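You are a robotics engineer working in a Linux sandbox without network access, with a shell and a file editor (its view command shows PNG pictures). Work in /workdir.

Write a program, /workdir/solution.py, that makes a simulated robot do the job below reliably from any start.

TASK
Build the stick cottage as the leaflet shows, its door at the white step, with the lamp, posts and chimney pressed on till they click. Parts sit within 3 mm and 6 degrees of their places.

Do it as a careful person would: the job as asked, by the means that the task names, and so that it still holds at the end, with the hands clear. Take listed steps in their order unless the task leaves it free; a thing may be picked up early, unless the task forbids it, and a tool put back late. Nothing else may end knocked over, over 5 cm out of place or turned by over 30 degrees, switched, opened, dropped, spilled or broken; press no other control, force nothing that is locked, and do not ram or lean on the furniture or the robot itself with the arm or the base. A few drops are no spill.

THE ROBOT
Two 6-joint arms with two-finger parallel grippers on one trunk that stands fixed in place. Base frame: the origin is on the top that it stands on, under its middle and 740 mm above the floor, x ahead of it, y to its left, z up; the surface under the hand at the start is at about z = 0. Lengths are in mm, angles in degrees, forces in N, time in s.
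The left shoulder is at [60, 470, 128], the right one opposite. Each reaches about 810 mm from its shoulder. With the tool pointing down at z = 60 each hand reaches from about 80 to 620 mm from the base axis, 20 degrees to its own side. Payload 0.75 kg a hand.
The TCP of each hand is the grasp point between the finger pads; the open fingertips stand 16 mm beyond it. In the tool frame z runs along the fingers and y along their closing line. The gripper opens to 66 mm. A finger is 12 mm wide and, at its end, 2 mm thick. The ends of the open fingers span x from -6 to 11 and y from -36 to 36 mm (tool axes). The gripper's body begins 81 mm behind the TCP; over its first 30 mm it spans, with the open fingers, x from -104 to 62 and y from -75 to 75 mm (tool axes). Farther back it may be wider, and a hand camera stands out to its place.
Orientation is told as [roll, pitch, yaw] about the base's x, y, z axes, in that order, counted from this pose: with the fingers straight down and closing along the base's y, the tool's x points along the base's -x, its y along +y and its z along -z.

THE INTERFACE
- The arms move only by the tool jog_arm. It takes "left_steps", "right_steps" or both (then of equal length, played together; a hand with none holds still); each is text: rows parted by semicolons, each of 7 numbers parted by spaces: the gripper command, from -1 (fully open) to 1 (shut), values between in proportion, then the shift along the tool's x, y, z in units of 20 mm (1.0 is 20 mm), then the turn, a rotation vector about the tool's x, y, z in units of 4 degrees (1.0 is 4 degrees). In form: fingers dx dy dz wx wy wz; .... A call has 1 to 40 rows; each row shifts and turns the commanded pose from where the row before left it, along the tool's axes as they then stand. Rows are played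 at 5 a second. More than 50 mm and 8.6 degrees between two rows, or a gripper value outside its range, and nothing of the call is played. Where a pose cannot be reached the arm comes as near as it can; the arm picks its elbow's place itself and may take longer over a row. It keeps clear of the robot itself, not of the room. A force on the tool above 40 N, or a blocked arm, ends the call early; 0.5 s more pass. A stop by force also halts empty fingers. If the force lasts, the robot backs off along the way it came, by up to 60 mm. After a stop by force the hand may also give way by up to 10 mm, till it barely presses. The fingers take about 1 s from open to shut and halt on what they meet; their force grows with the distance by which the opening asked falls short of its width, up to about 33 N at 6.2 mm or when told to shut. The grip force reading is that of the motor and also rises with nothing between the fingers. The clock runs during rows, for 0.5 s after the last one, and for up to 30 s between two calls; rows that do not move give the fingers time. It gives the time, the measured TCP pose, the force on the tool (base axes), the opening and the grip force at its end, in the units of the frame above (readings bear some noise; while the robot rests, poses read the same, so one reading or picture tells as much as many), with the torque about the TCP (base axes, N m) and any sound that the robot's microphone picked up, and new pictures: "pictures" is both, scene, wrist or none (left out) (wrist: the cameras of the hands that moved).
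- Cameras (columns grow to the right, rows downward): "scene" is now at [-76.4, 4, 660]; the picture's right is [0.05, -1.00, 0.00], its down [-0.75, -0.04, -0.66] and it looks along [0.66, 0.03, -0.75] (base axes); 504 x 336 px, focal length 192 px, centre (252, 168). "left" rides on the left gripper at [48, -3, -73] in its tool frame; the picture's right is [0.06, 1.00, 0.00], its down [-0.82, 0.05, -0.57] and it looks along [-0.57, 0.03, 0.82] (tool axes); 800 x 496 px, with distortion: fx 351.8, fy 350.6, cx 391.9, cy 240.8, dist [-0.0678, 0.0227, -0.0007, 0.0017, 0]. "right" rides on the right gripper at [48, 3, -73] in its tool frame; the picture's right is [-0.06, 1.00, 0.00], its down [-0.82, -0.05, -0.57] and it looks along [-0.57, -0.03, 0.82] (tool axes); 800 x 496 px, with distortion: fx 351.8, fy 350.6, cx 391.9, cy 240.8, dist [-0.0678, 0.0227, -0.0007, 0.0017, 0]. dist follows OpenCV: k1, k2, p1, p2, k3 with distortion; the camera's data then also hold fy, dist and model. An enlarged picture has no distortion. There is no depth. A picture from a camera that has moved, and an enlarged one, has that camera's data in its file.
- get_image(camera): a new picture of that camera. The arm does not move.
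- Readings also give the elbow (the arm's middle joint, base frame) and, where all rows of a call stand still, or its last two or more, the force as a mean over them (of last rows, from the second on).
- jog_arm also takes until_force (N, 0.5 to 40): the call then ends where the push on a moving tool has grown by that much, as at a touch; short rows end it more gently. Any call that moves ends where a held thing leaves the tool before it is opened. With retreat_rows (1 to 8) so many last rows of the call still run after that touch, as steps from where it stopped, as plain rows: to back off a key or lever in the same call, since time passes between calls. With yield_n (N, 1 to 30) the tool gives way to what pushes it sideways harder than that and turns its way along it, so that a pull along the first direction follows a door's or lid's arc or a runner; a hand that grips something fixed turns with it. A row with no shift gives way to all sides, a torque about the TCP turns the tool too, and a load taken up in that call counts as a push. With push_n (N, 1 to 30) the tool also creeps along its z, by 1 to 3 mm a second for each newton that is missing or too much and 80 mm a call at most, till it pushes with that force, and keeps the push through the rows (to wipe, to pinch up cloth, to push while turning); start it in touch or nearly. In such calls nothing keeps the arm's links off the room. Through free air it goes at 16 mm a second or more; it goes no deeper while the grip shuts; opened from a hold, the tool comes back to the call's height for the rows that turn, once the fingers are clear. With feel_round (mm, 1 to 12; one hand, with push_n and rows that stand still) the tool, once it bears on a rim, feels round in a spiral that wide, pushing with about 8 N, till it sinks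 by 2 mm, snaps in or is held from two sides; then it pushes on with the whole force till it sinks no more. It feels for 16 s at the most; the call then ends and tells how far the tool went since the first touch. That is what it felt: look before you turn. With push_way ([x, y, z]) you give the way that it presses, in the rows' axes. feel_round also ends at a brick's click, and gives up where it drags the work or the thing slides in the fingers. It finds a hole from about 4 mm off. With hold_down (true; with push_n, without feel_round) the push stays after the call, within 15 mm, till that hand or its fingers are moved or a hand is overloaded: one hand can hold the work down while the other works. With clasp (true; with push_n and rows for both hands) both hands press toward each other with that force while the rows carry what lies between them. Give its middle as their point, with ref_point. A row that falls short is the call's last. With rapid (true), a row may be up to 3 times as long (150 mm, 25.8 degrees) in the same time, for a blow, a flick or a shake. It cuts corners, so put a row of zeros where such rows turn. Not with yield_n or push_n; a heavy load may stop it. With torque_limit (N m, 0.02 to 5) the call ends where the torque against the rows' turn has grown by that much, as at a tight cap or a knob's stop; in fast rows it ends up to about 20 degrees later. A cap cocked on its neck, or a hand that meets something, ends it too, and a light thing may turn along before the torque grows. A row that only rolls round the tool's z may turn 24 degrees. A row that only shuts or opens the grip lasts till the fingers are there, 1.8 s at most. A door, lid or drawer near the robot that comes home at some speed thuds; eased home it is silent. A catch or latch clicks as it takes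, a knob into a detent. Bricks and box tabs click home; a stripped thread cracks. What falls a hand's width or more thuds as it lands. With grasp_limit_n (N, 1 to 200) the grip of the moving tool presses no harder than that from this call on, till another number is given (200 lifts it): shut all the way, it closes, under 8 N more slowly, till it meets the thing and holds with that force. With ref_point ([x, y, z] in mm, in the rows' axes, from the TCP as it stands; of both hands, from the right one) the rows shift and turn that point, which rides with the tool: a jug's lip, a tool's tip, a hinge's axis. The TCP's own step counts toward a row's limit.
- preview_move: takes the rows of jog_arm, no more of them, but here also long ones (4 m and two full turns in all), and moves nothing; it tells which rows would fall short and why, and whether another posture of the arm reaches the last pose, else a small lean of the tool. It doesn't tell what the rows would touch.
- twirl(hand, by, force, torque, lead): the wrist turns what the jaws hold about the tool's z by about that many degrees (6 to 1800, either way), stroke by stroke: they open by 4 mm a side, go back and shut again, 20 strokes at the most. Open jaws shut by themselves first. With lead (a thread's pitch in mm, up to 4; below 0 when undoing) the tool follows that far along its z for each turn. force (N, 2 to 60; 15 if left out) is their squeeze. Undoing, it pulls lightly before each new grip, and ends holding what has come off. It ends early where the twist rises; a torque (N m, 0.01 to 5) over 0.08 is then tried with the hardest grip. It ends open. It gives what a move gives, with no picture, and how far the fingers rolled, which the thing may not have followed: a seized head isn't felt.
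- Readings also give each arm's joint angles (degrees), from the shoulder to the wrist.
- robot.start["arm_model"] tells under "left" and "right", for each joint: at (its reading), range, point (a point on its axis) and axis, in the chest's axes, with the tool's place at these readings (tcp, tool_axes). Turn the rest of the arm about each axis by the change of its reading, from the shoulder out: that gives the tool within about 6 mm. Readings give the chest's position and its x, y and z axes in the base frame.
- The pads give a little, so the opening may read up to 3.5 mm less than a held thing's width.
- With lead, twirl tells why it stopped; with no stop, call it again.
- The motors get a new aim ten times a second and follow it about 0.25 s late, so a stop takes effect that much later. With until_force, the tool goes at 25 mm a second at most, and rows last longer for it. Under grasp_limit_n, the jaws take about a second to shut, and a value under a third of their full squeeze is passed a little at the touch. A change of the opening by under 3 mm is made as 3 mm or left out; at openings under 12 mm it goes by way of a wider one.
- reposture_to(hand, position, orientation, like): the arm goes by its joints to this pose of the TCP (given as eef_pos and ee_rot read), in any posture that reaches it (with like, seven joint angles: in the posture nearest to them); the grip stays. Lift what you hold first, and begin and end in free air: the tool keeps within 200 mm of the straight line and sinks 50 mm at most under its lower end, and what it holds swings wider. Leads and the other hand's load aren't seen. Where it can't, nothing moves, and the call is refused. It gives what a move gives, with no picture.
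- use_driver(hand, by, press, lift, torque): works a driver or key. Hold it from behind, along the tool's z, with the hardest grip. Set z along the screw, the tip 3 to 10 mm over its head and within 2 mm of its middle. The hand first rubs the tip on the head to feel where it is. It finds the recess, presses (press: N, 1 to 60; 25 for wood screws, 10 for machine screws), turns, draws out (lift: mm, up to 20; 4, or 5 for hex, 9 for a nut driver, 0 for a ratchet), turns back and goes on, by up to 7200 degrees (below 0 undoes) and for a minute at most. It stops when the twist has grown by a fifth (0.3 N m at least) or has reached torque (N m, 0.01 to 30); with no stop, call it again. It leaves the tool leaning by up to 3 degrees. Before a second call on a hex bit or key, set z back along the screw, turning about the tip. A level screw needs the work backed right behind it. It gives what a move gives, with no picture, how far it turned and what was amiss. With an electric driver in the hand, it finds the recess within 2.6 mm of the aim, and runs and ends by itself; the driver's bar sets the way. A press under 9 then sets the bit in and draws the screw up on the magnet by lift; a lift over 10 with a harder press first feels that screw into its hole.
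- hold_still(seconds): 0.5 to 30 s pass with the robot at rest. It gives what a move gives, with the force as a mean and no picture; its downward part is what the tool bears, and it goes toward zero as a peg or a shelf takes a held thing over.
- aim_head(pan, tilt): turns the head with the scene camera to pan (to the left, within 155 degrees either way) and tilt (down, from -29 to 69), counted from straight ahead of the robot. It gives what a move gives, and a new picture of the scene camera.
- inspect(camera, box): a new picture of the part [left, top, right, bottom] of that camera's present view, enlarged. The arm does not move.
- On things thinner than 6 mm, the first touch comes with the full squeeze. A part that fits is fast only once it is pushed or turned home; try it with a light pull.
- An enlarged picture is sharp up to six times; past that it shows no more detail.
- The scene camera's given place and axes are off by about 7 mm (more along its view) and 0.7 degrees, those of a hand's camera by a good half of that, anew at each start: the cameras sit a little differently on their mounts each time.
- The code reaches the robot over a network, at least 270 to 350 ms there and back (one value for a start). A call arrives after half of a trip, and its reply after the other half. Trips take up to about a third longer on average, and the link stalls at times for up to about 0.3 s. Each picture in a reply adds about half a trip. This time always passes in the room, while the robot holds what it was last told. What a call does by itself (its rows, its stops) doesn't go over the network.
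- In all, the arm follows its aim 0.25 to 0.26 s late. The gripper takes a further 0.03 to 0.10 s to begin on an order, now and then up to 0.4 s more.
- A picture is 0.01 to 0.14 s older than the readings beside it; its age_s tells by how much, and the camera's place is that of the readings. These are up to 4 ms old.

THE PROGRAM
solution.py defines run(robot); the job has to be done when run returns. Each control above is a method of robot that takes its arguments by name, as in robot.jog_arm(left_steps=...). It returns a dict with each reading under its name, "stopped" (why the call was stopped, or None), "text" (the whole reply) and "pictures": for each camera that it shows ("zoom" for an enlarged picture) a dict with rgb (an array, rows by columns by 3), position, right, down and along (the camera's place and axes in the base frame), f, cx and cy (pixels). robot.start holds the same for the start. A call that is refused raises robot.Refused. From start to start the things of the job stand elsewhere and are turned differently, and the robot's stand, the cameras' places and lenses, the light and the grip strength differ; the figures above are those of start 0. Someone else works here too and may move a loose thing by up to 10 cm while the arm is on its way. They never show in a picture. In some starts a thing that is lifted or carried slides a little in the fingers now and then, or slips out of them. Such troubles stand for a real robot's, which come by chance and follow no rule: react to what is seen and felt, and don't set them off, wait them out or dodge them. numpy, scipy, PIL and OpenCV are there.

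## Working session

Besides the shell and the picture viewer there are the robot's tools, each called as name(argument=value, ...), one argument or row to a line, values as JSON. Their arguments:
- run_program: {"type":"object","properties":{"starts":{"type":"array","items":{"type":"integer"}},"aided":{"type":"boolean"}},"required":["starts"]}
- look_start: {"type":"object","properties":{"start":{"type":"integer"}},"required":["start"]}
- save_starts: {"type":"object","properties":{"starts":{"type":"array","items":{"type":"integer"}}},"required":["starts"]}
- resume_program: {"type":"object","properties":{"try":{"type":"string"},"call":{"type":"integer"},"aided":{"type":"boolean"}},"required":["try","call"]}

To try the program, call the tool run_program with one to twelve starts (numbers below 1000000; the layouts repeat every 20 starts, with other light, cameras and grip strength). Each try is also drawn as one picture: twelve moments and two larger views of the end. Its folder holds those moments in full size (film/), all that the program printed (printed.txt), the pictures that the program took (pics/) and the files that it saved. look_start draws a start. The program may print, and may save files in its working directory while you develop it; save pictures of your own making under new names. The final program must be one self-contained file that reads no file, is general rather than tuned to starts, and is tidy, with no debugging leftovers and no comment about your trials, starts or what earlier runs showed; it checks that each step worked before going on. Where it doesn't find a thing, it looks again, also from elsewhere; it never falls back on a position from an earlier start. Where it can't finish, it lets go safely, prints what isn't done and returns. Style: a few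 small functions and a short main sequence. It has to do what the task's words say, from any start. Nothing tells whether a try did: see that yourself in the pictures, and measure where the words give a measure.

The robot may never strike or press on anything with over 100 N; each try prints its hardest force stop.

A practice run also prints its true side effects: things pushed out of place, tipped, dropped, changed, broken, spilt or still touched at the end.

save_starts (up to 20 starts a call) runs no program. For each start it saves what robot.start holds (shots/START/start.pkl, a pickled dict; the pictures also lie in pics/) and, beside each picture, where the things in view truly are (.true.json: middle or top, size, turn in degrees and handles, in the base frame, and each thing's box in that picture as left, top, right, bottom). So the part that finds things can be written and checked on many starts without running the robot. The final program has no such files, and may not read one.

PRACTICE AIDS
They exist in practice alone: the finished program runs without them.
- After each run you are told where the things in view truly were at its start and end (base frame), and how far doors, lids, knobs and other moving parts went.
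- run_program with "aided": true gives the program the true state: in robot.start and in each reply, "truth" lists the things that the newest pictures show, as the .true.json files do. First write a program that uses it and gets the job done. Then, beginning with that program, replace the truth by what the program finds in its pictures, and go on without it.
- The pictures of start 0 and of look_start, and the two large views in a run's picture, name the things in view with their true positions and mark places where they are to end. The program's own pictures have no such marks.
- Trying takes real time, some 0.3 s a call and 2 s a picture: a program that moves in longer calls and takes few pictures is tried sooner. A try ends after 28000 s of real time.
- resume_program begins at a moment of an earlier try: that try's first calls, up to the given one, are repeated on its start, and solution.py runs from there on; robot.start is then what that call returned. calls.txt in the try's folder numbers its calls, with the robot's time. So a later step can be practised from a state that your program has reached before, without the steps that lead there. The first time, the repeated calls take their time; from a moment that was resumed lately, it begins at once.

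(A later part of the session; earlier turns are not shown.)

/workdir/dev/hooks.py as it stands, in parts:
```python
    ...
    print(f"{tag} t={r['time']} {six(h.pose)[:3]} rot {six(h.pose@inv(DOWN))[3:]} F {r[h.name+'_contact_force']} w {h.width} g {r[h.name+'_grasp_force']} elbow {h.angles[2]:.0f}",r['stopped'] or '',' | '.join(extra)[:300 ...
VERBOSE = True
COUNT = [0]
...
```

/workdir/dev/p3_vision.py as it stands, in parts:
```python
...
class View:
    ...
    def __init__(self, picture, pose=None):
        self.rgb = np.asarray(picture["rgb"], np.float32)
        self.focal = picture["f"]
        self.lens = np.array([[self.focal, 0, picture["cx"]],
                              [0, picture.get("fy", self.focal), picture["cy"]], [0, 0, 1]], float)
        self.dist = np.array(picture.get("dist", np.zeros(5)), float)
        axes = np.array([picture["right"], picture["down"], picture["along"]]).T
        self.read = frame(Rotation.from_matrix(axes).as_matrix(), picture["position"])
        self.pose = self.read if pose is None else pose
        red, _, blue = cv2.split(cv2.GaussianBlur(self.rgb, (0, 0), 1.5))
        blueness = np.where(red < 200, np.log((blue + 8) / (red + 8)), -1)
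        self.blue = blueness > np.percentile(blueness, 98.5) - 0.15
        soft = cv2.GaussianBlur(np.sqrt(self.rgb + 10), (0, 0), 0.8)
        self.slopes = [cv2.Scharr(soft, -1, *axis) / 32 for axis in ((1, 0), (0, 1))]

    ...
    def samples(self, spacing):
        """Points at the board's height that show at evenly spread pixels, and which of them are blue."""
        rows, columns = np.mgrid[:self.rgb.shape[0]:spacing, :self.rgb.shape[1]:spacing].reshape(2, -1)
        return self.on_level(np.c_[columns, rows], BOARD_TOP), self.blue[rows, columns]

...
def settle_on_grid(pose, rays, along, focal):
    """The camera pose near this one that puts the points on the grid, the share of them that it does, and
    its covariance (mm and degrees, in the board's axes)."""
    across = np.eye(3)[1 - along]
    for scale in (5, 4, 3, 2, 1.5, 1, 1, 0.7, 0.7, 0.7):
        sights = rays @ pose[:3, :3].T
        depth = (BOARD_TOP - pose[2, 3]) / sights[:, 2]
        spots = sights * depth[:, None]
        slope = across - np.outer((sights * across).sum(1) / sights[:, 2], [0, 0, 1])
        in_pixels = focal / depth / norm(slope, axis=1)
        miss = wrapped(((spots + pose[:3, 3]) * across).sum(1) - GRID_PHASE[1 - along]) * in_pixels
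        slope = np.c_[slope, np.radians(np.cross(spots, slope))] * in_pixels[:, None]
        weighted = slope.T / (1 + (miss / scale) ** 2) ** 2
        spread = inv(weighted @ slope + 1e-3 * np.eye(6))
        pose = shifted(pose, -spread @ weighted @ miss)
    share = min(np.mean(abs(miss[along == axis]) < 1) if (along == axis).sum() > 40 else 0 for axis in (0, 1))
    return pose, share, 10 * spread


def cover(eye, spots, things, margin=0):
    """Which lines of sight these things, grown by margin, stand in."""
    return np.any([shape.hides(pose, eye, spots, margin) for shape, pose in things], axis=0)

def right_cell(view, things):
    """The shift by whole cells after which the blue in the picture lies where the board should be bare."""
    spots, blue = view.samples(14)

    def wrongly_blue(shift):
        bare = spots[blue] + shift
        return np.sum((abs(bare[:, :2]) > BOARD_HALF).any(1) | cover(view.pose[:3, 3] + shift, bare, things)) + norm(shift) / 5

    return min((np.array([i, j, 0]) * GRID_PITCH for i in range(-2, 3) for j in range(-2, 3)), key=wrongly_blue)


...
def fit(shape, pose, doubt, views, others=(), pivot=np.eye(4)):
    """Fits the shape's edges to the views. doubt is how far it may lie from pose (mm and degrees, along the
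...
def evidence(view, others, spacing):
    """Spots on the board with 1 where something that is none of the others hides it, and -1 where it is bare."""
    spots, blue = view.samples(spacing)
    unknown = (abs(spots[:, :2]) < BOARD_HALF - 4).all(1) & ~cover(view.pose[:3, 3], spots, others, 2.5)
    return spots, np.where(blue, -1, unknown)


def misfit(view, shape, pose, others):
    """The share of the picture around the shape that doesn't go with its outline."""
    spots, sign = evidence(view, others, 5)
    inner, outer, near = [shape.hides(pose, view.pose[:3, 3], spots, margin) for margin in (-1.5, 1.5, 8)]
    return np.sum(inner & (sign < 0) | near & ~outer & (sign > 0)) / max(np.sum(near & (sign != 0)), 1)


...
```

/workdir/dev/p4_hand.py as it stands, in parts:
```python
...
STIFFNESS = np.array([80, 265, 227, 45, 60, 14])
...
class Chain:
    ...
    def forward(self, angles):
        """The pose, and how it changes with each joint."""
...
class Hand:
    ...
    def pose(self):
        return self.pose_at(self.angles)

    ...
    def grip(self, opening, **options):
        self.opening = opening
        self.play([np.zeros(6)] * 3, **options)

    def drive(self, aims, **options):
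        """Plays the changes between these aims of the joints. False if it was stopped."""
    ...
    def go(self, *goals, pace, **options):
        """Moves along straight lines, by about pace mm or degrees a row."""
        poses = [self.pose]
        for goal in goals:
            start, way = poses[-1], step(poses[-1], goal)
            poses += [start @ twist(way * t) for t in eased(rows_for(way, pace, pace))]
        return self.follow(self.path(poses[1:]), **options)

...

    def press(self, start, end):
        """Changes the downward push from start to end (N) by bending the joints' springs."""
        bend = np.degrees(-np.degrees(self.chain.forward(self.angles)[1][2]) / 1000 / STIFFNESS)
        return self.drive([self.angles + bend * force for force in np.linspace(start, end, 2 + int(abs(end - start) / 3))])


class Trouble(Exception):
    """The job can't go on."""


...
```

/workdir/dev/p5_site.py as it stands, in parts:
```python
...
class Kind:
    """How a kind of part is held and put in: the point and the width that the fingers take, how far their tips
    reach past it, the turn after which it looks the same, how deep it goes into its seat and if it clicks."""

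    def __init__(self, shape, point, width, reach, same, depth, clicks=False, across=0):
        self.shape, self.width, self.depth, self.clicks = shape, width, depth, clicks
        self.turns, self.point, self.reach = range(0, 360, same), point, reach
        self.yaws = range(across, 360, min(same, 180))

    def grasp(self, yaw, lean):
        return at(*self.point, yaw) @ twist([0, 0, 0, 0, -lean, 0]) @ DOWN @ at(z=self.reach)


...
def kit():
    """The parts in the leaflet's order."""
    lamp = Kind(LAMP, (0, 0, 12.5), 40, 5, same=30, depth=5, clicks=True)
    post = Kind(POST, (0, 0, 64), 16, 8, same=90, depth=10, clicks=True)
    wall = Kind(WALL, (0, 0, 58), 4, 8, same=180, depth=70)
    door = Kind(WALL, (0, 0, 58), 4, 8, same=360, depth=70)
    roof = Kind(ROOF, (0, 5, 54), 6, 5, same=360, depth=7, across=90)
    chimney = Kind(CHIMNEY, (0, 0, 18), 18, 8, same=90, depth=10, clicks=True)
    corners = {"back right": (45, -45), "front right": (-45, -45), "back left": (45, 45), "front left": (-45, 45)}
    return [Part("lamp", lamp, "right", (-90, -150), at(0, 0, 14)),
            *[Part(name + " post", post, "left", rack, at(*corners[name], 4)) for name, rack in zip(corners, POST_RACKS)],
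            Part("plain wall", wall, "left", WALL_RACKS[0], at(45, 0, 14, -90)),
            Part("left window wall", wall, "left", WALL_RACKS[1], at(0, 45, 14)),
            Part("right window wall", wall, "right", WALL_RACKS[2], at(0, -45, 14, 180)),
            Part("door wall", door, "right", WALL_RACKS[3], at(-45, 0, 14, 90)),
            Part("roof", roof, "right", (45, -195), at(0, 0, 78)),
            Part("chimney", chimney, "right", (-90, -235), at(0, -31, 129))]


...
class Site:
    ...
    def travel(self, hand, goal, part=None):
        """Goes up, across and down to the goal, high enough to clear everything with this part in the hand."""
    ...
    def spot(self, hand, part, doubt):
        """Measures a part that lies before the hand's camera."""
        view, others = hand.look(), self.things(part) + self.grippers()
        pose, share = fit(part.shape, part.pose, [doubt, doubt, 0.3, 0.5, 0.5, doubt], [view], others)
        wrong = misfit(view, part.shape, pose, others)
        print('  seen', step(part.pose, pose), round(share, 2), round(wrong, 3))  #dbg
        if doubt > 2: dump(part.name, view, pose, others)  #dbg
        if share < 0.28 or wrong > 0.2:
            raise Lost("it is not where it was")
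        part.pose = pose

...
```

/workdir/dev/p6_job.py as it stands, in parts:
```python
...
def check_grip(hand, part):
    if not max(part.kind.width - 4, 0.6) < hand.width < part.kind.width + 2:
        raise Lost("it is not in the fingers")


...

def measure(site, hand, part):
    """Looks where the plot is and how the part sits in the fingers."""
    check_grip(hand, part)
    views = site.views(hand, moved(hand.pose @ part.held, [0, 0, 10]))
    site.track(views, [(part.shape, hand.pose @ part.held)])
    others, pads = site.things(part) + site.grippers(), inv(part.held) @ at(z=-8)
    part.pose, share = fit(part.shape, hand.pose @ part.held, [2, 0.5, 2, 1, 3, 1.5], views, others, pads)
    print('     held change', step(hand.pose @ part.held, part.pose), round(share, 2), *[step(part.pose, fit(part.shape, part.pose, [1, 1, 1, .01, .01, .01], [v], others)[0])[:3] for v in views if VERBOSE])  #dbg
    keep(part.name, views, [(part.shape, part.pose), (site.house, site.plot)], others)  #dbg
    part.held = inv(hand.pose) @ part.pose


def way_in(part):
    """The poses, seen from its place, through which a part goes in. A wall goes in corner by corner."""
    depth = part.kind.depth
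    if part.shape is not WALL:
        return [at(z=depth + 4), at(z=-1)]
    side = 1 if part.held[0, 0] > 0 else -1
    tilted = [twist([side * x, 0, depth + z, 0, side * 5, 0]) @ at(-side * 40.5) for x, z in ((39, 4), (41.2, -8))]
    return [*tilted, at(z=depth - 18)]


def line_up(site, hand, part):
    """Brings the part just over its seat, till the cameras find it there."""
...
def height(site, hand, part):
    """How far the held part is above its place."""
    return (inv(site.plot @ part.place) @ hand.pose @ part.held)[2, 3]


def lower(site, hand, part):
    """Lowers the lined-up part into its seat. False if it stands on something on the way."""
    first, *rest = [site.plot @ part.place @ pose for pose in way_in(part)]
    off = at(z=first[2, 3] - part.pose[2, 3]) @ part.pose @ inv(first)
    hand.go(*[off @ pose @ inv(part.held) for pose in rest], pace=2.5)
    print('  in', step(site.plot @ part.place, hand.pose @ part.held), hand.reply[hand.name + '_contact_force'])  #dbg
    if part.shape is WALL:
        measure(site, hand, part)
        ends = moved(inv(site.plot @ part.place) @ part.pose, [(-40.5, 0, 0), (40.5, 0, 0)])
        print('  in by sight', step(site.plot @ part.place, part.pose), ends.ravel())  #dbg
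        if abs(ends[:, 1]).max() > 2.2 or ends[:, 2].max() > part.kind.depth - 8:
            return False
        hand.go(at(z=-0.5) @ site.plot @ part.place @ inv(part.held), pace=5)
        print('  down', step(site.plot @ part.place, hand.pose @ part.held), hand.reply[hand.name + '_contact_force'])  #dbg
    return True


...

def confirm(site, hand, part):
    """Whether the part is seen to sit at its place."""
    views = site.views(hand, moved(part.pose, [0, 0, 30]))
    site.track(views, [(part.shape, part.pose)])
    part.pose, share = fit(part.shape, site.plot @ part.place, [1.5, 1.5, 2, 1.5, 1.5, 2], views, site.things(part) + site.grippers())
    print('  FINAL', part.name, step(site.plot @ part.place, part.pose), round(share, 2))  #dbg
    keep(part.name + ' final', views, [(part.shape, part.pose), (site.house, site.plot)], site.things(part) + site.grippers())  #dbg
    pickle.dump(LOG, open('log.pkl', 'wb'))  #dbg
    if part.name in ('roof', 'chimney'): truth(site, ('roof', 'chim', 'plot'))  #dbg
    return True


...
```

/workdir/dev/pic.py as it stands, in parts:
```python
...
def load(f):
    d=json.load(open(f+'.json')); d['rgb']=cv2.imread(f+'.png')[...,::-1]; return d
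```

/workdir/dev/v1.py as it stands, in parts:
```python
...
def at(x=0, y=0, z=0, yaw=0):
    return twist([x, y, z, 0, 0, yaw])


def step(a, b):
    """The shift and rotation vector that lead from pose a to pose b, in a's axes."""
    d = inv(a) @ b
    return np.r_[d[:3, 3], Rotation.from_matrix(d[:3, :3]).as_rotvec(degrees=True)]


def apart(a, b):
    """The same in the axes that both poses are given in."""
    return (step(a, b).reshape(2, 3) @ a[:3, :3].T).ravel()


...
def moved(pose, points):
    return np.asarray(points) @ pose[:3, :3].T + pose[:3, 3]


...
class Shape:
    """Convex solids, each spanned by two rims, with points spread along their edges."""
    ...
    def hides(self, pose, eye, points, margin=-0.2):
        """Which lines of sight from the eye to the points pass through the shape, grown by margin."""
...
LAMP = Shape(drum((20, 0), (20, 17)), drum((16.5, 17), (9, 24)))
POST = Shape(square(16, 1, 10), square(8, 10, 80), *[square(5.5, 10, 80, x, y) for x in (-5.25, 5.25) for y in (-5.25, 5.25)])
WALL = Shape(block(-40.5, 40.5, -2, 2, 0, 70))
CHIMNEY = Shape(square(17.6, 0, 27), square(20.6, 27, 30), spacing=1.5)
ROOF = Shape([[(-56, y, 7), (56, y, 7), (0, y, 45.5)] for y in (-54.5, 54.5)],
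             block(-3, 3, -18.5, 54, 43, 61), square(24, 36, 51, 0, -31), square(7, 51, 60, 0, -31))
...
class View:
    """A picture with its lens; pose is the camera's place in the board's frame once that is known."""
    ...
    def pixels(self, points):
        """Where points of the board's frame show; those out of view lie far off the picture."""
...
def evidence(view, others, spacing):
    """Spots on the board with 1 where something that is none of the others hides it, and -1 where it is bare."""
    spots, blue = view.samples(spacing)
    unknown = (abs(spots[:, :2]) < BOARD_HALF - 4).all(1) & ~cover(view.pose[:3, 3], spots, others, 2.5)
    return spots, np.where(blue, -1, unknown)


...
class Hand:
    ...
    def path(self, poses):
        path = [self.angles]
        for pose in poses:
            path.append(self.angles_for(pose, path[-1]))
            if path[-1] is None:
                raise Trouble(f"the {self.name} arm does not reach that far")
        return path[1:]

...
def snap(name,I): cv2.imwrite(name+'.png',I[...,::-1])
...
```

View /tmp/a.jpg

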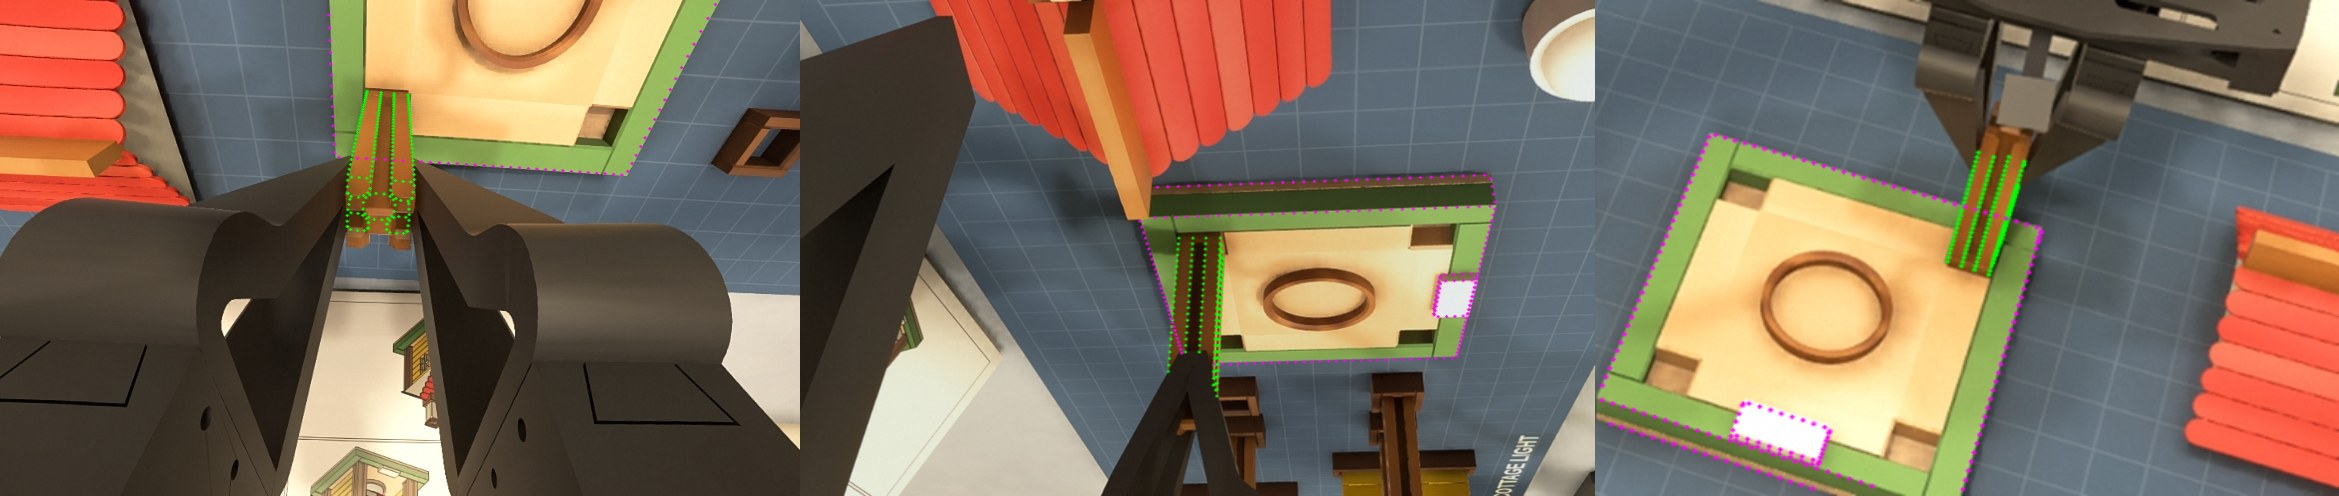

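```bash
cd /workdir; python3 - <<'E'
p='dev/p4_hand.py'; s=open(p).read()
a=s.index("    def press(self, start, end):"); b=s.index("class Trouble")
s=s[:a]+'''    def push(self, forces):
        """Plays the changes between these forces (N) by bending the joints' springs."""
        bend = np.degrees(np.degrees(self.chain.forward(self.angles)[1][:3]) / 1000 / STIFFNESS)
        return self.drive(self.angles + forces @ bend)

    def press(self, start, end):
        return self.push(np.linspace([0, 0, -start], [0, 0, -end], 2 + int(abs(end - start) / 3)))

    def stir(self, force):
        """Pulls the fingertips to all sides in turn."""
        turn = np.linspace(0, 4 * np.pi, 17)
        return self.push(np.c_[np.cos(turn), np.sin(turn), 0 * turn] * force * np.minimum(turn, turn[::-1]).clip(0, 1)[:, None])


'''+s[b:]
open(p,'w').write(s)

p='dev/p5_site.py'; s=open(p).read()
s=s.replace('''    reach past it, the turn after which it looks the same, how deep it goes into its seat and if it clicks."""

    def __init__(self, shape, point, width, reach, same, depth, clicks=False, across=0):
        self.shape, self.width, self.depth, self.clicks = shape, width, depth, clicks
''','''    reach past it, the turn after which it looks the same, how deep it goes into its seat, the height under which
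    the seat has surely caught it, and if it clicks."""

    def __init__(self, shape, point, width, reach, same, depth, caught, clicks=False, across=0):
        self.shape, self.width, self.depth, self.caught, self.clicks = shape, width, depth, caught, clicks
''')
s=s.replace("same=30, depth=5,","same=30, depth=5, caught=8,").replace("same=90, depth=10,","same=90, depth=10, caught=5.5,").replace("depth=70)","depth=70, caught=64)").replace("depth=7, across","depth=7, caught=4, across")
s=s.replace("at(0, 0, 78)","at(0, 0, 76.5)").replace("at(0, -31, 129)","at(0, -31, 127)")
open(p,'w').write(s)

p='dev/p6_job.py'; s=open(p).read()
s=s.replace('''def measure(site, hand, part):
    """Looks where the plot is and how the part sits in the fingers."""''','''def measure(site, hand, part, slide=2):
    """Looks where the plot is and how the part sits in the fingers, in which it may have slid so far."""''')
s=s.replace("[2, 0.5, 2, 1, 3, 1.5], views","[slide, 0.5, slide, 1, 3, 1.5], views")
s=s.replace("return [at(z=depth + 4), at(z=-1)]","return [at(z=depth + 4), at(z=depth - 7)]").replace("at(z=depth - 18)]","at(z=depth - 12)]")
a=s.index("def lower("); b=s.index("def confirm(")
s=s[:a]+'''def enter(site, hand, part):
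    """Lowers the lined-up part into the mouth of its seat, and stirs it if it hangs on the edge. True if it is in."""
    first, *rest = [site.plot @ part.place @ pose for pose in way_in(part)]
    off = at(z=first[2, 3] - part.pose[2, 3]) @ part.pose @ inv(first)
    hand.go(*[off @ pose @ inv(part.held) for pose in rest], pace=2.5)
    print('  in', apart(site.plot @ part.place, hand.pose @ part.held), hand.reply[hand.name + '_contact_force'])  #dbg
    for force in (2, 3):
        if height(site, hand, part) > part.kind.caught:
            hand.stir(force)
            print('  STIRRED', apart(site.plot @ part.place, hand.pose @ part.held), hand.reply[hand.name + '_contact_force'])  #dbg
    measure(site, hand, part, slide=0.2)
    print('  in by sight', apart(site.plot @ part.place, part.pose))  #dbg
    if part.shape is WALL:
        ends = moved(inv(site.plot @ part.place) @ part.pose, [(-40.5, 0, 0), (40.5, 0, 0)])
        print('  ends', ends.ravel())  #dbg
        return abs(ends[:, 1]).max() < 2.2 and ends[:, 2].max() < part.kind.depth - 4
    return height(site, hand, part) < part.kind.caught


def seat(site, hand, part):
    """Takes the part down, presses it home and takes the load off again. False if it doesn't go home or click."""
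    hand.go(site.plot @ part.place @ inv(part.held), pace=5 if part.shape is WALL else 2.5)
    print('  down', apart(site.plot @ part.place, hand.pose @ part.held), hand.reply[hand.name + '_contact_force'])  #dbg
    force = 0
    for more in (8, 15, 21, 26, 31) if part.kind.clicks else (5,):
        if hand.clicked or hand.reply["stopped"]:
            break
        hand.press(force, more)
        force = more
        print('  press', force, apart(site.plot @ part.place, hand.pose @ part.held), hand.reply[hand.name + '_contact_force'])  #dbg
    low = height(site, hand, part) < 3
    if force and not hand.reply["stopped"]:
        hand.press(force, 0)
    return hand.clicked if part.kind.clicks else low


def put(site, hand, part):
    """Carries the held part to its place, seats it and lets go."""
    site.travel(hand, at(z=8) @ site.plot @ part.place @ way_in(part)[0] @ inv(part.held), part)
    hand.clicked = False
    for _ in range(6):
        check_grip(hand, part)
        line_up(site, hand, part)
        if enter(site, hand, part) and seat(site, hand, part) or hand.clicked:
            break
        print('  AGAIN')  #dbg
        hand.go(at(z=part.kind.depth + 10 - height(site, hand, part)) @ hand.pose, pace=4)
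    else:
        raise Trouble("it does not go into its seat")
    hand.grip(part.kind.width + 12)
    part.pose, part.held = site.plot @ part.place, None
    hand.go(hand.pose @ at(z=-45), pace=8)


'''+s[b:]
open(p,'w').write(s)
E
sed -i 's/^VERBOSE = True/VERBOSE = False/' dev/hooks.py; ./mk; ./py -c "import solution" 2>&1 | tail -3
```

```text
(no output)
```

run_program(
  starts=[15,3],
  aided=true,
)

```text
start 15: the program ran to its end; ended at 600 s after 298 calls; force stops 0; side effects: none; picture: runs/024_start15/film.png
truly, at the start (base frame, mm): cottage plot middle [214.0, -20.0, 29.0], turned -90.0 degrees; plain wall middle [276.0, 285.0, 54.0], turned 0.0 degrees; window wall middle [159.0, 225.0, 54.0], turned 0.0 degrees; window wall middle [276.0, -335.0, 54.0], turned 0.0 degrees; door wall middle [159.0, -335.0, 54.0], turned 0.0 degrees; cottage roof middle [259.0, -215.0, 50.0], turned -90.0 degrees; battery puck lamp middle [124.0, -170.0, 32.0], turned -90.0 degrees; grooved post middle [169.0, 105.0, 59.0], turned -90.0 degrees; grooved post middle [259.0, 105.0, 59.0], turned -90.0 degrees; grooved post middle [169.0, 160.0, 59.0], turned -90.0 degrees; grooved post middle [259.0, 160.0, 59.0], turned -90.0 degrees; chimney stack middle [124.0, -255.0, 34.0], turned -90.0 degrees; blue craft board middle [214.0, -20.0, 16.0], turned -90.0 degrees; stick cottage leaflet middle [490.0, -65.0, 133.0], turned -92.0 degrees
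truly, at the end (base frame, mm): cottage plot middle [212.0, -18.0, 29.0], turned -89.0 degrees; plain wall middle [256.0, -17.0, 68.0], turned -89.0 degrees; window wall middle [212.0, 27.0, 68.0], turned 1.0 degrees; window wall middle [276.0, -335.0, 54.0], turned 0.0 degrees; door wall middle [159.0, -335.0, 54.0], turned 0.0 degrees; cottage roof middle [259.0, -215.0, 50.0], turned -90.0 degrees; battery puck lamp middle [212.0, -18.0, 46.0], turned -89.0 degrees; grooved post middle [167.0, -64.0, 63.0], turned -89.0 degrees; grooved post middle [257.0, -63.0, 63.0], turned -89.0 degrees; grooved post middle [166.0, 26.0, 63.0], turned -88.0 degrees; grooved post middle [256.0, 27.0, 63.0], turned -89.0 degrees; chimney stack middle [124.0, -255.0, 34.0], turned -90.0 degrees; blue craft board middle [214.0, -20.0, 16.0], turned -90.0 degrees; stick cottage leaflet middle [490.0, -65.0, 133.0], turned -92.0 degrees
y sight   [-0.38 -0.17 -0.05 -0.79  0.23 -0.12]
  in [-0.76  1.43 57.57  0.87 -0.36 -0.34] [-3.2, 6.8, -1.4]
     plot [-2.66  2.04  0.85] 0.62
     held change [-0.06 -0.5   0.23 -0.42  0.14  0.32] 0.84
  in by sight [-0.48  0.63 57.93  0.43 -0.23 -0.14]
  ends [-41.06   0.86  57.76  39.94   0.65  58.09]
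  down [ 0.45 -0.46  1.45  0.11  0.25 -0.1 ] [-0.1, -1.2, 3.7]
  press 5 [ 0.26 -0.3  -0.97 -0.09  0.24 -0.09] [0.3, -1.1, 8.4]
     plot [-2.57  1.7   0.79] 0.64
  FINAL left window wall [ 0.61  0.48 -0.97 -0.06  0.02 -0.29] 0.97
===== right window wall lean 0 t 517.8
  seen [-0.17  0.25 -0.06  0.14  0.28 -0.09] 0.99 0.296
  LOST right window wall it is not where it was
  truth [('plain wall', [256.0, -17.0, 68.0], -89.0, 0), ('window wall', [212.0, 27.0, 68.0], 1.0, 0), ('window wall', [276.0, -335.0, 54.0], 0.0, 0), ('door wall', [159.0, -335.0, 54.0], 0.0, 0)]
  find [(array([  61.64, -314.97,    0.01]), np.float64(0.75)), (array([  61.93, -315.01,   -0.12]), np.float64(0.77))]
===== right window wall lean 0 t 535.5
  seen [-0.01  0.08 -0.06 -0.01  0.2   0.06] 0.94 0.247
  LOST right window wall it is not where it was
  truth [('plain wall', [256.0, -17.0, 68.0], -89.0, 0), ('window wall', [212.0, 27.0, 68.0], 1.0, 0), ('window wall', [276.0, -335.0, 54.0], 0.0, 0), ('door wall', [159.0, -335.0, 54.0], 0.0, 0)]
  find [(array([  61.64, -314.96,   -0.01]), np.float64(0.74)), (array([  61.9 , -314.99,   -0.12]), np.float64(0.77))]
===== right window wall lean 0 t 556.0
  seen [-0.89 -0.01  0.1  -0.01 -0.17  0.08] 0.99 0.262
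  LOST right window wall it is not where it was
  truth [('plain wall', [256.0, -17.0, 68.0], -89.0, 0), ('window wall', [212.0, 27.0, 68.0], 1.0, 0), ('window wall', [276.0, -335.0, 54.0], 0.0, 0), ('door wall', [159.0, -335.0, 54.0], 0.0, 0)]
  find [(array([  61.64, -314.98,    0.01]), np.float64(0.74)), (array([  61.93, -315.02,   -0.16]), np.float64(0.76))]
===== right window wall lean 0 t 576.3
  seen [-0.39 -0.08 -0.11  0.02  0.31  0.1 ] 0.95 0.243
  LOST right window wall it is not where it was
  truth [('plain wall', [256.0, -17.0, 68.0], -89.0, 0), ('window wall', [212.0, 27.0, 68.0], 1.0, 0), ('window wall', [276.0, -335.0, 54.0], 0.0, 0), ('door wall', [159.0, -335.0, 54.0], 0.0, 0)]
  find [(array([  61.72, -314.98,   -0.04]), np.float64(0.74)), (array([  61.92, -315.03,   -0.08]), np.float64(0.76))]
Stopped at the right window wall: it could not be put in place. Not built in: right window wall, door wall, roof, chimney

start 3: the program ran to its end; ended at 653 s after 327 calls; force stops 0; side effects: none; picture: runs/024_start3/film.png
truly, at the start (base frame, mm): cottage plot middle [364.0, -70.0, 29.0], turned -90.0 degrees; plain wall middle [426.0, 235.0, 54.0], turned 0.0 degrees; window wall middle [309.0, 175.0, 54.0], turned 0.0 degrees; window wall middle [426.0, -385.0, 54.0], turned 0.0 degrees; door wall middle [309.0, -385.0, 54.0], turned 0.0 degrees; cottage roof middle [409.0, -265.0, 50.0], turned -90.0 degrees; battery puck lamp middle [274.0, -220.0, 32.0], turned -90.0 degrees; grooved post middle [319.0, 55.0, 59.0], turned -90.0 degrees; grooved post middle [409.0, 55.0, 59.0], turned -90.0 degrees; grooved post middle [319.0, 110.0, 59.0], turned -90.0 degrees; grooved post middle [409.0, 110.0, 59.0], turned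 -90.0 degrees; chimney stack middle [274.0, -305.0, 34.0], turned -90.0 degrees; blue craft board middle [364.0, -70.0, 16.0], turned -90.0 degrees; stick cottage leaflet middle [643.0, -95.0, 133.0], turned -88.0 degrees
truly, at the end (base frame, mm): cottage plot middle [354.0, -65.0, 29.0], turned -88.0 degrees; plain wall middle [399.0, -63.0, 68.0], turned -88.0 degrees; window wall middle [353.0, -20.0, 68.0], turned 2.0 degrees; window wall middle [426.0, -385.0, 54.0], turned 0.0 degrees; door wall middle [309.0, -385.0, 54.0], turned 0.0 degrees; cottage roof middle [409.0, -265.0, 50.0], turned -90.0 degrees; battery puck lamp middle [354.0, -65.0, 46.0], turned -88.0 degrees; grooved post middle [311.0, -112.0, 63.0], turned -86.0 degrees; grooved post middle [401.0, -109.0, 63.0], turned -89.0 degrees; grooved post middle [308.0, -22.0, 63.0], turned -87.0 degrees; grooved post middle [398.0, -19.0, 63.0], turned -89.0 degrees; chimney stack middle [274.0, -305.0, 34.0], turned -90.0 degrees; blue craft board middle [364.0, -70.0, 16.0], turned -90.0 degrees; stick cottage leaflet middle [643.0, -95.0, 133.0], turned -88.0 degrees
3.5]
      !! 555.0 None ['heard: pop'] w 2.7
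  press 5 [ 1.4   0.01 -0.93 -0.05  0.13  0.07] [-2.2, 6.3, 6.2]
      !! 558.2 None ['heard: snap'] w 15.8
     plot [-9.9   4.69  1.98] 0.62
  FINAL left window wall [ 1.32  0.99 -0.99  0.69  0.12  0.11] 0.93
===== right window wall lean 0 t 570.8
  seen [-0.33  0.09 -0.08  0.28  0.31 -0.07] 1.0 0.245
  LOST right window wall it is not where it was
  truth [('plain wall', [399.0, -63.0, 68.0], -88.0, 0), ('window wall', [353.0, -20.0, 68.0], 2.0, 0), ('window wall', [426.0, -385.0, 54.0], 0.0, 0), ('door wall', [309.0, -385.0, 54.0], 0.0, 0)]
  find [(array([  61.49, -314.86,   -0.23]), np.float64(0.79)), (array([  67.59, -319.16,    0.29]), np.float64(0.69)), (array([  66.64, -338.14,   57.02]), np.float64(0.25)), (array([  70.18, -338.91,   70.31]), np.float64(0.23))]
===== right window wall lean 0 t 588.5
  seen [ 0.05  0.04 -0.09  0.28  0.33  0.15] 0.99 0.235
  LOST right window wall it is not where it was
  truth [('plain wall', [399.0, -63.0, 68.0], -88.0, 0), ('window wall', [353.0, -20.0, 68.0], 2.0, 0), ('window wall', [426.0, -385.0, 54.0], 0.0, 0), ('door wall', [309.0, -385.0, 54.0], 0.0, 0)]
  find [(array([  67.3 , -319.11,    0.21]), np.float64(0.69)), (array([  67.61, -319.21,    0.26]), np.float64(0.69)), (array([  77.06, -345.14,   54.39]), np.float64(0.36))]
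===== right window wall lean 0 t 609.4
  seen [-0.15  3.78  0.01  0.09  0.06 -0.17] 0.83 0.223
  LOST right window wall it is not where it was
  truth [('plain wall', [399.0, -63.0, 68.0], -88.0, 0), ('window wall', [353.0, -20.0, 68.0], 2.0, 0), ('window wall', [426.0, -385.0, 54.0], 0.0, 0), ('door wall', [309.0, -385.0, 54.0], 0.0, 0)]
  find [(array([  61.51, -314.94,   -0.36]), np.float64(0.86)), (array([  67.6 , -319.23,    0.19]), np.float64(0.73)), (array([  64.69, -336.34,   64.08]), np.float64(0.2))]
===== right window wall lean 0 t 629.6
  seen [-0.51  0.03  0.02  0.38  0.05  0.31] 0.98 0.243
  LOST right window wall it is not where it was
  truth [('plain wall', [399.0, -63.0, 68.0], -88.0, 0), ('window wall', [353.0, -20.0, 68.0], 2.0, 0), ('window wall', [426.0, -385.0, 54.0], 0.0, 0), ('door wall', [309.0, -385.0, 54.0], 0.0, 0)]
  find [(array([  61.47, -314.9 ,   -0.34]), np.float64(0.83)), (array([  67.65, -319.25,    0.22]), np.float64(0.71)), (array([  66.14, -336.97,   66.16]), np.float64(0.2))]
Stopped at the right window wall: it could not be put in place. Not built in: right window wall, door wall, roof, chimney
```

```bash
cd /workdir/runs; cat > /workdir/lg <<'E'
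#!/bin/bash
# condensed log
python3 - "$@" <<'P'
import sys,re
for d in sys.argv[1:]:
    print('#####',d); n=0; m=0; out=''
    for l in open(f'/workdir/runs/{d}/printed.txt'):
        l=re.sub(r'\s+',' ',l).replace('[ ','[').strip()
        if l.startswith('by reading'): n+=1; continue
        if l.startswith('by sight'): m+=1; continue
        if l.startswith('plot'):
            if float(l.split()[-1])<0.42: out+=' {'+l+'}'
            continue
        if l.startswith('held change'):
            v=[float(x) for x in re.findall(r'-?\d+\.\d*',l)]
            if max(map(abs,v[:6]))>1.8 or v[6]<0.42: out+=' {'+l+'}'
            continue
        if n: out+=f' <{n}/{m}>'; n=m=0
        l=re.sub(r'-?\d+\.\d+',lambda x:x.group() if l.startswith(('seen','FINAL','held')) and ']' not in l[x.end():] else f'{float(x.group()):.1f}',l)
        if l.startswith('====='): print(out); out=l[6:]+':'; continue
        if l.startswith('seen'): out+=' seen'+l.split(']')[1]; continue
        if l.startswith(('at grasp','ends','down','in by')) : continue
        if l.startswith('press'): out+=' p'+l.split()[1]; continue
        if l.startswith('!!'): out+=' !'+re.sub(r"!! \S+ (None )?|\['heard: |'\] w.*",'',l); continue
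        if l.startswith(('in [','STIRRED')): out+=' '+' '.join(l.split()[:4])+']'; continue
        if l.startswith('FINAL'): out+=' FINAL '+l[l.index('['):]; continue
        out+=' | '+l[:200]
    print(out)
P
E
chmod +x /workdir/lg; /workdir/lg 024_start15 024_start3 | cut -c1-420 | grep -v "^right window"; grep -n -A12 "left window wall lean" 024_start3/printed.txt | head -0; grep -B6 -A5 "heard: pop" 024_start3/printed.txt
```

```text
##### 024_start15
 | scene True [2.3 -10.0 2.0 -0.8 -0.2 -0.3]
lamp lean 0 t 16.9: seen 0.48 0.051 seen 0.49 0.106 | held [1.1 -0.1 -0.9 -0.2 -1.1 0.3] 0.49 w 38.6 <4/2> in [0.4 1.4 0.8] {held change [0.36 -0.17 0.02 -0.73 -0.97 -0.21] 0.39} p8 !snap p15 FINAL [0.1 -0.3 -1.3 -0.4 -0.1 0.1] 0.43
back right post lean 5 t 90.4: seen 0.67 0.018 seen 0.65 0.04 | held [0.9 -1.3 -0.6 -1.4 -0.8 0.2] 0.73 w 15.2 <4/2> in [0.1 0.0 3.1] p8 !snap p15 FINAL [0.0 0.2 -1.8 0.1 0.2 -0.2] 0.74
front right post lean 0 t 155.6: seen 0.79 0.009 seen 0.77 0.005 | held [1.6 -0.3 0.5 -0.4 -0.8 0.1] 0.8 w 15.2 {held change [-2.08 -0.46 -0.92 -0.41 1.84 -0.15] 0.69} <7/4> in [0.7 -2.2 8.8] STIRRED [-0.5 -1.5 3.8] p8 !snap p15 FINAL [-0.1 -0.1 -1.1 -0.3 0.3 -0.2] 0.76
back left post lean 0 t 246.0: seen 0.85 0.0 seen 0.8 0.004 | held [-0.2 0.5 0.2 0.4 -0.3 -0.1] 0.78 w 15.2 <2/2> in [-0.1 -0.6 6.6] STIRRED [-4.6 -0.8 0.3] p8 p15 !snap p21 FINAL [0.2 -0.3 -0.9 -0.4 -0.1 0.2] 0.7
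front left post lean 0 t 308.6: seen 0.84 0.008 seen 0.77 0.004 | held [0.4 0.6 0.7 0.5 -0.8 0.1] 0.81 w 15.2 <2/2> in [0.3 0.2 2.9] p8 !snap p15 FINAL [-0.9 -0.3 -0.9 -0.4 0.6 2.2] 0.7
plain wall lean 5 t 368.6: seen 0.96 0.003 seen 0.96 0.017 | held [-0.8 -0.4 0.9 -0.4 0.5 -0.1] 0.94 w 2.9 <5/2> in [0.1 2.2 57.9] p5 FINAL [-0.3 -0.7 0.1 -0.1 -0.5 -0.0] 0.89
left window wall lean 0 t 441.2: seen 1.0 0.014 seen 1.0 0.026 | held [0.1 -0.8 1.3 -0.8 -0.0 0.1] 0.97 w 1.9 <3/3> in [-0.8 1.4 57.6] p5 FINAL [0.6 0.5 -1.0 -0.1 0.0 -0.3] 0.97
##### 024_start3
 | scene True [-1. -1.5 7.6 0.0 -0.1 0.1]
lamp lean 0 t 16.4: seen 0.59 0.067 seen 0.5 0.136 | held [1.5 -0. 0.5 0.3 -0.8 0.3] 0.53 w 38.6 <6/2> in [-0.1 0.6 0.5] p8 p15 !snap p21 FINAL [0.1 -0.2 -1.7 -0.3 -0.1 -0.2] 0.48
back right post lean 45 t 101.0: seen 0.66 0.0 seen 0.58 0.0 | held [0.7 0.4 3.4 -0.5 -0.6 0.5] 0.55 w 15.0 {held change [0.29 5.1 0.2 3.18 -0.17 -0.02] 0.66} {held change [-0.53 3.88 -0.73 3.55 0.44 -1.29] 0.7} <7/3> in [0.6 -1.2 7.0] STIRRED [-6.5 -1.6 0.8] p8 p15 p21 !snap p26 FINAL [0.1 0.0 -0.8 -0.2 -0.1 -1.2] 0.73
front right post lean 30 t 181.2: seen 0.67 0.013 seen 0.65 0.034 | held [-0.0 0.0 1.3 0.4 -0.0 -1.1] 0.61 w 15.0 {held change [1.04 -1.66 -0.41 -2.45 -0.76 1.63] 0.65} <4/2> in [1.4 -3.2 7.5] STIRRED [0.9 -1.6 0.2] {held change [-0.73 2.23 0. 2.21 0.64 -0.94] 0.6} p8 p15 p21 !snap p26 FINAL [-0.1 0. -0.9 -0.1 0.1 1.6] 0.74
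back left post lean 20 t 248.8: seen 0.72 0.0 seen 0.71 0.018 | held [0.8 1.6 -0.2 0.1 -0.7 -0.4] 0.72 w 15.0 <3/2> in [0.7 -1.5 6.2] STIRRED [-4.8 -4.6 0.6] p8 p15 p21 !snap p26 FINAL [0.2 -0.1 -1.0 -0.0 -0.1 -0.1] 0.74
front left post lean 0 t 317.6: seen 0.82 0.0 seen 0.8 0.001 | held [0.3 1.6 -0.8 1.4 0.7 -0.1] 0.77 w 15.2 <3/2> in [-0.7 -0.9 7.3] STIRRED [-4.6 -2.4 0.5] p8 p15 !snap p21 FINAL [-0.3 0.1 -1.0 -0.2 0.4 0.3] 0.78
plain wall lean 35 t 382.7: seen 0.98 0.155 seen 0.9 0.211 | LOST plain wall it is not where it was | truth [('plain wall', [426.0, 235.0, 54.0], 0.0, 0), ('window wall', [309.0, 175.0, 54.0], 0.0, 0), ('window wall', [426.0, -385.0, 54.0], 0.0, 0), ('door wall', [309.0, -385.0, 54.0], 0.0, 0)] | find [(array([61.7 , 304.8, 0.0]), np.float64(0.9))]
plain wall lean 35 t 406.8: seen 0.83 0.062 seen 0.78 0.195 | held [1.3 0.9 0.7 0.9 0.2 0.5] 0.83 w 2.9 <5/2> in [0.5 2.3 56.8] p5 FINAL [-0.1 -0.1 -0.0 0.2 0.1 0.4] 0.95
left window wall lean 30 t 484.8: seen 0.91 0.002 seen 0.99 0.025 | held [0.8 -1.4 0.4 -1.4 0.2 -0. ] 0.83 w 2.9 <6/2> in [-0.3 1.4 58.5] !pop p5 !snap FINAL [1.3 1.0 -1.0 0.7 0.1 0.1] 0.93
  in [-0.34  1.36 58.49  0.27 -0.45  0.77] [-4.6, 10.2, -2.4]
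     plot [-10.3    4.71   2.15] 0.65
     held change [ 0.19 -0.73 -0.38 -0.74 -0.18 -0.84] 0.8
  in by sight [-0.07  0.45 58.14 -0.47 -0.64 -0.16]
  ends [-40.56   0.65  57.7   40.44   0.43  58.58]
  down [ 1.17 -0.11  0.07 -0.05  0.23  0.06] [0.3, -0.8, 3.5]
      !! 555.0 None ['heard: pop'] w 2.7
  press 5 [ 1.4   0.01 -0.93 -0.05  0.13  0.07] [-2.2, 6.3, 6.2]
      !! 558.2 None ['heard: snap'] w 15.8
     plot [-9.9   4.69  1.98] 0.62
  FINAL left window wall [ 1.32  0.99 -0.99  0.69  0.12  0.11] 0.93
===== right window wall lean 0 t 570.8
```

```bash
cd /workdir; cat > /tmp/d1.py <<'E'
import sys,glob,pickle; sys.path.insert(0,'/workdir/dev')
from v1 import *
SH={'lamp':LAMP,'post':POST,'wall':WALL,'roof':ROOF,'chimney':CHIMNEY}
def undump(f):
    name,d,pose,others=pickle.load(open(f,'rb'))
    pic=dict(rgb=d['rgb'],f=d['focal'],fy=d['lens'][1,1],cx=d['lens'][0,2],cy=d['lens'][1,2],dist=d['dist'],right=[1,0,0],down=[0,1,0],along=[0,0,1],position=[0,0,0])
    return name,View(pic,d['pose']),SH[name.split()[-1]],pose,[(Shape(*s,spacing=20),p) for s,p in others]
if __name__=='__main__':
    out=[]
    for f in sys.argv[1:]:
        name,v,shape,pose,others=undump(f)
        spots,sign=evidence(v,others,5)
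        inner,outer,near=[shape.hides(pose,v.pose[:3,3],spots,m) for m in (-1.5,1.5,8)]
        I=v.rgb.astype(np.uint8).copy(); px=v.pixels(spots)
        for u in px[inner&(sign<0)]: cv2.circle(I,tuple(int(x) for x in u),2,(255,0,255),-1)
        for u in px[near&~outer&(sign>0)]: cv2.circle(I,tuple(int(x) for x in u),2,(0,255,0),-1)
        out.append(I)
    snap('/tmp/d1',np.hstack(out))
E
./py /tmp/d1.py $(ls runs/024_start3/d*right_window* | head -1) $(ls runs/024_start3/d*plain* | head -1)
```

```text
(no output)
```

View /tmp/d1.png

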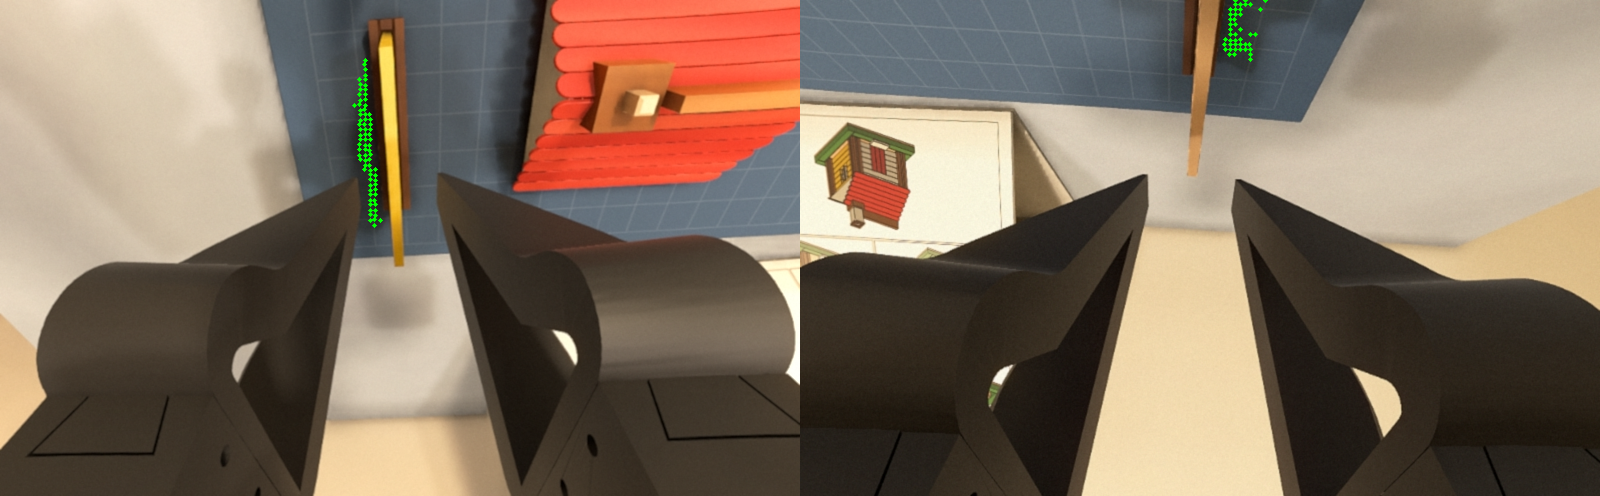

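```bash
cd /workdir; python3 - <<'E'
p='dev/p3_vision.py'; s=open(p).read()
s=s.replace("""        self.blue = blueness > np.percentile(blueness, 98.5) - 0.15
""","""        self.warmth = np.percentile(blueness, 98.5) - blueness
        self.blue = self.warmth < 0.15
""")
s=s.replace('''show at evenly spread pixels, and which of them are blue."""''','''show at evenly spread pixels, and how far their colour is from its blue."""''')
s=s.replace("BOARD_TOP), self.blue[rows, columns]","BOARD_TOP), self.warmth[rows, columns]")
s=s.replace("""    spots, blue = view.samples(14)
""","""    spots, warmth = view.samples(14)
""").replace("bare = spots[blue] + shift","bare = spots[warmth < 0.15] + shift")
s=s.replace("""    spots, blue = view.samples(spacing)
""","""    spots, warmth = view.samples(spacing)
""").replace("return spots, np.where(blue, -1, unknown)","return spots, np.where(warmth < 0.15, -1, unknown & (warmth > 0.42))")
s=s.replace("return pose, share\n\n\n\n\n","return pose, share\n\n\n")
open(p,'w').write(s)
E
./mk; cat > /tmp/d2.py <<'E'
import sys; sys.path.insert(0,'/tmp')
from d1 import *
rng=np.random.default_rng(0)
import collections
R=collections.defaultdict(list)
for f in sys.argv[1:]:
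    name,v,shape,pose,others=undump(f); k=name.split()[-1]
    p,s=fit(shape,pose,[3,3,.3,.5,.5,3],[v],others); R[k,'true'].append((s,misfit(v,shape,p,others)))
    for r in (6,10,15,25,50):
        a=rng.uniform(0,7); q=at(r*np.cos(a),r*np.sin(a))@pose
        p2,s=fit(shape,q,[3,3,.3,.5,.5,3],[v],others); e=norm(step(p,p2)[:2])
        if e>2: R[k,'false'].append((s,misfit(v,shape,p2,others),e))
for k,v in sorted(R.items()):
    v=np.array(v); print(k,len(v),'share',np.percentile(v[:,0],[0,10,50,90,100]),'misfit',np.percentile(v[:,1],[0,10,50,90,100]))
    if k[1]=='false': print('    worst',v[np.argsort(v[:,1]-v[:,0]/2)[:5]].round(2).tolist())
E
./py /tmp/d2.py runs/02[234]*/d*.pkl
```

```text
('lamp', 'false') 28 share [0.03 0.07 0.09 0.22 0.26] misfit [0.01 0.02 0.26 0.42 0.5 ]
    worst [[0.26, 0.02, 3.75], [0.23, 0.02, 3.64], [0.22, 0.01, 3.47], [0.22, 0.02, 3.9], [0.21, 0.02, 3.9]]
('lamp', 'true') 7 share [0.49 0.49 0.55 0.59 0.6 ] misfit [0. 0. 0. 0. 0.]
('post', 'false') 84 share [0.   0.15 0.35 0.56 0.66] misfit [0.   0.02 0.19 0.34 0.54]
    worst [[0.66, 0.0, 2.4], [0.62, 0.0, 2.81], [0.5, 0.0, 3.52], [0.61, 0.07, 4.62], [0.61, 0.08, 4.95]]
('post', 'true') 21 share [0.66 0.7  0.77 0.85 0.87] misfit [0. 0. 0. 0. 0.]
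('wall', 'false') 63 share [0.1  0.21 0.52 0.95 0.98] misfit [0.   0.   0.08 0.45 0.71]
    worst [[0.98, 0.0, 6.84], [0.97, 0.0, 5.18], [0.97, 0.0, 5.3], [0.98, 0.01, 4.74], [0.96, 0.0, 6.45]]
('wall', 'true') 13 share [0.79 0.91 0.98 1.   1.  ] misfit [0. 0. 0. 0. 0.]
```

```bash
cd /workdir; python3 - <<'E'
p='dev/p5_site.py'; s=open(p).read()
s=s.replace("share < 0.28 or wrong > 0.2","share < 0.33 or wrong > 0.05")
open(p,'w').write(s)
p='dev/p6_job.py'; s=open(p).read()
s=s.replace("for more in (8, 15, 21, 26, 31) if part.kind.clicks else (5,):","for more in (8, 15, 21, 26, 31, 35) if part.kind.clicks else (3,) if part.shape is ROOF else ():")
s=s.replace("""    hand.go(site.plot @ part.place @ inv(part.held), pace=5 if""","""    hand.go(site.plot @ part.place @ at(z=part.shape is WALL) @ inv(part.held), pace=5 if""")
s=s.replace("low = height(site, hand, part) < 3","low = height(site, hand, part) < 4")
open(p,'w').write(s)
E
./mk
```

```text
(no output)
```

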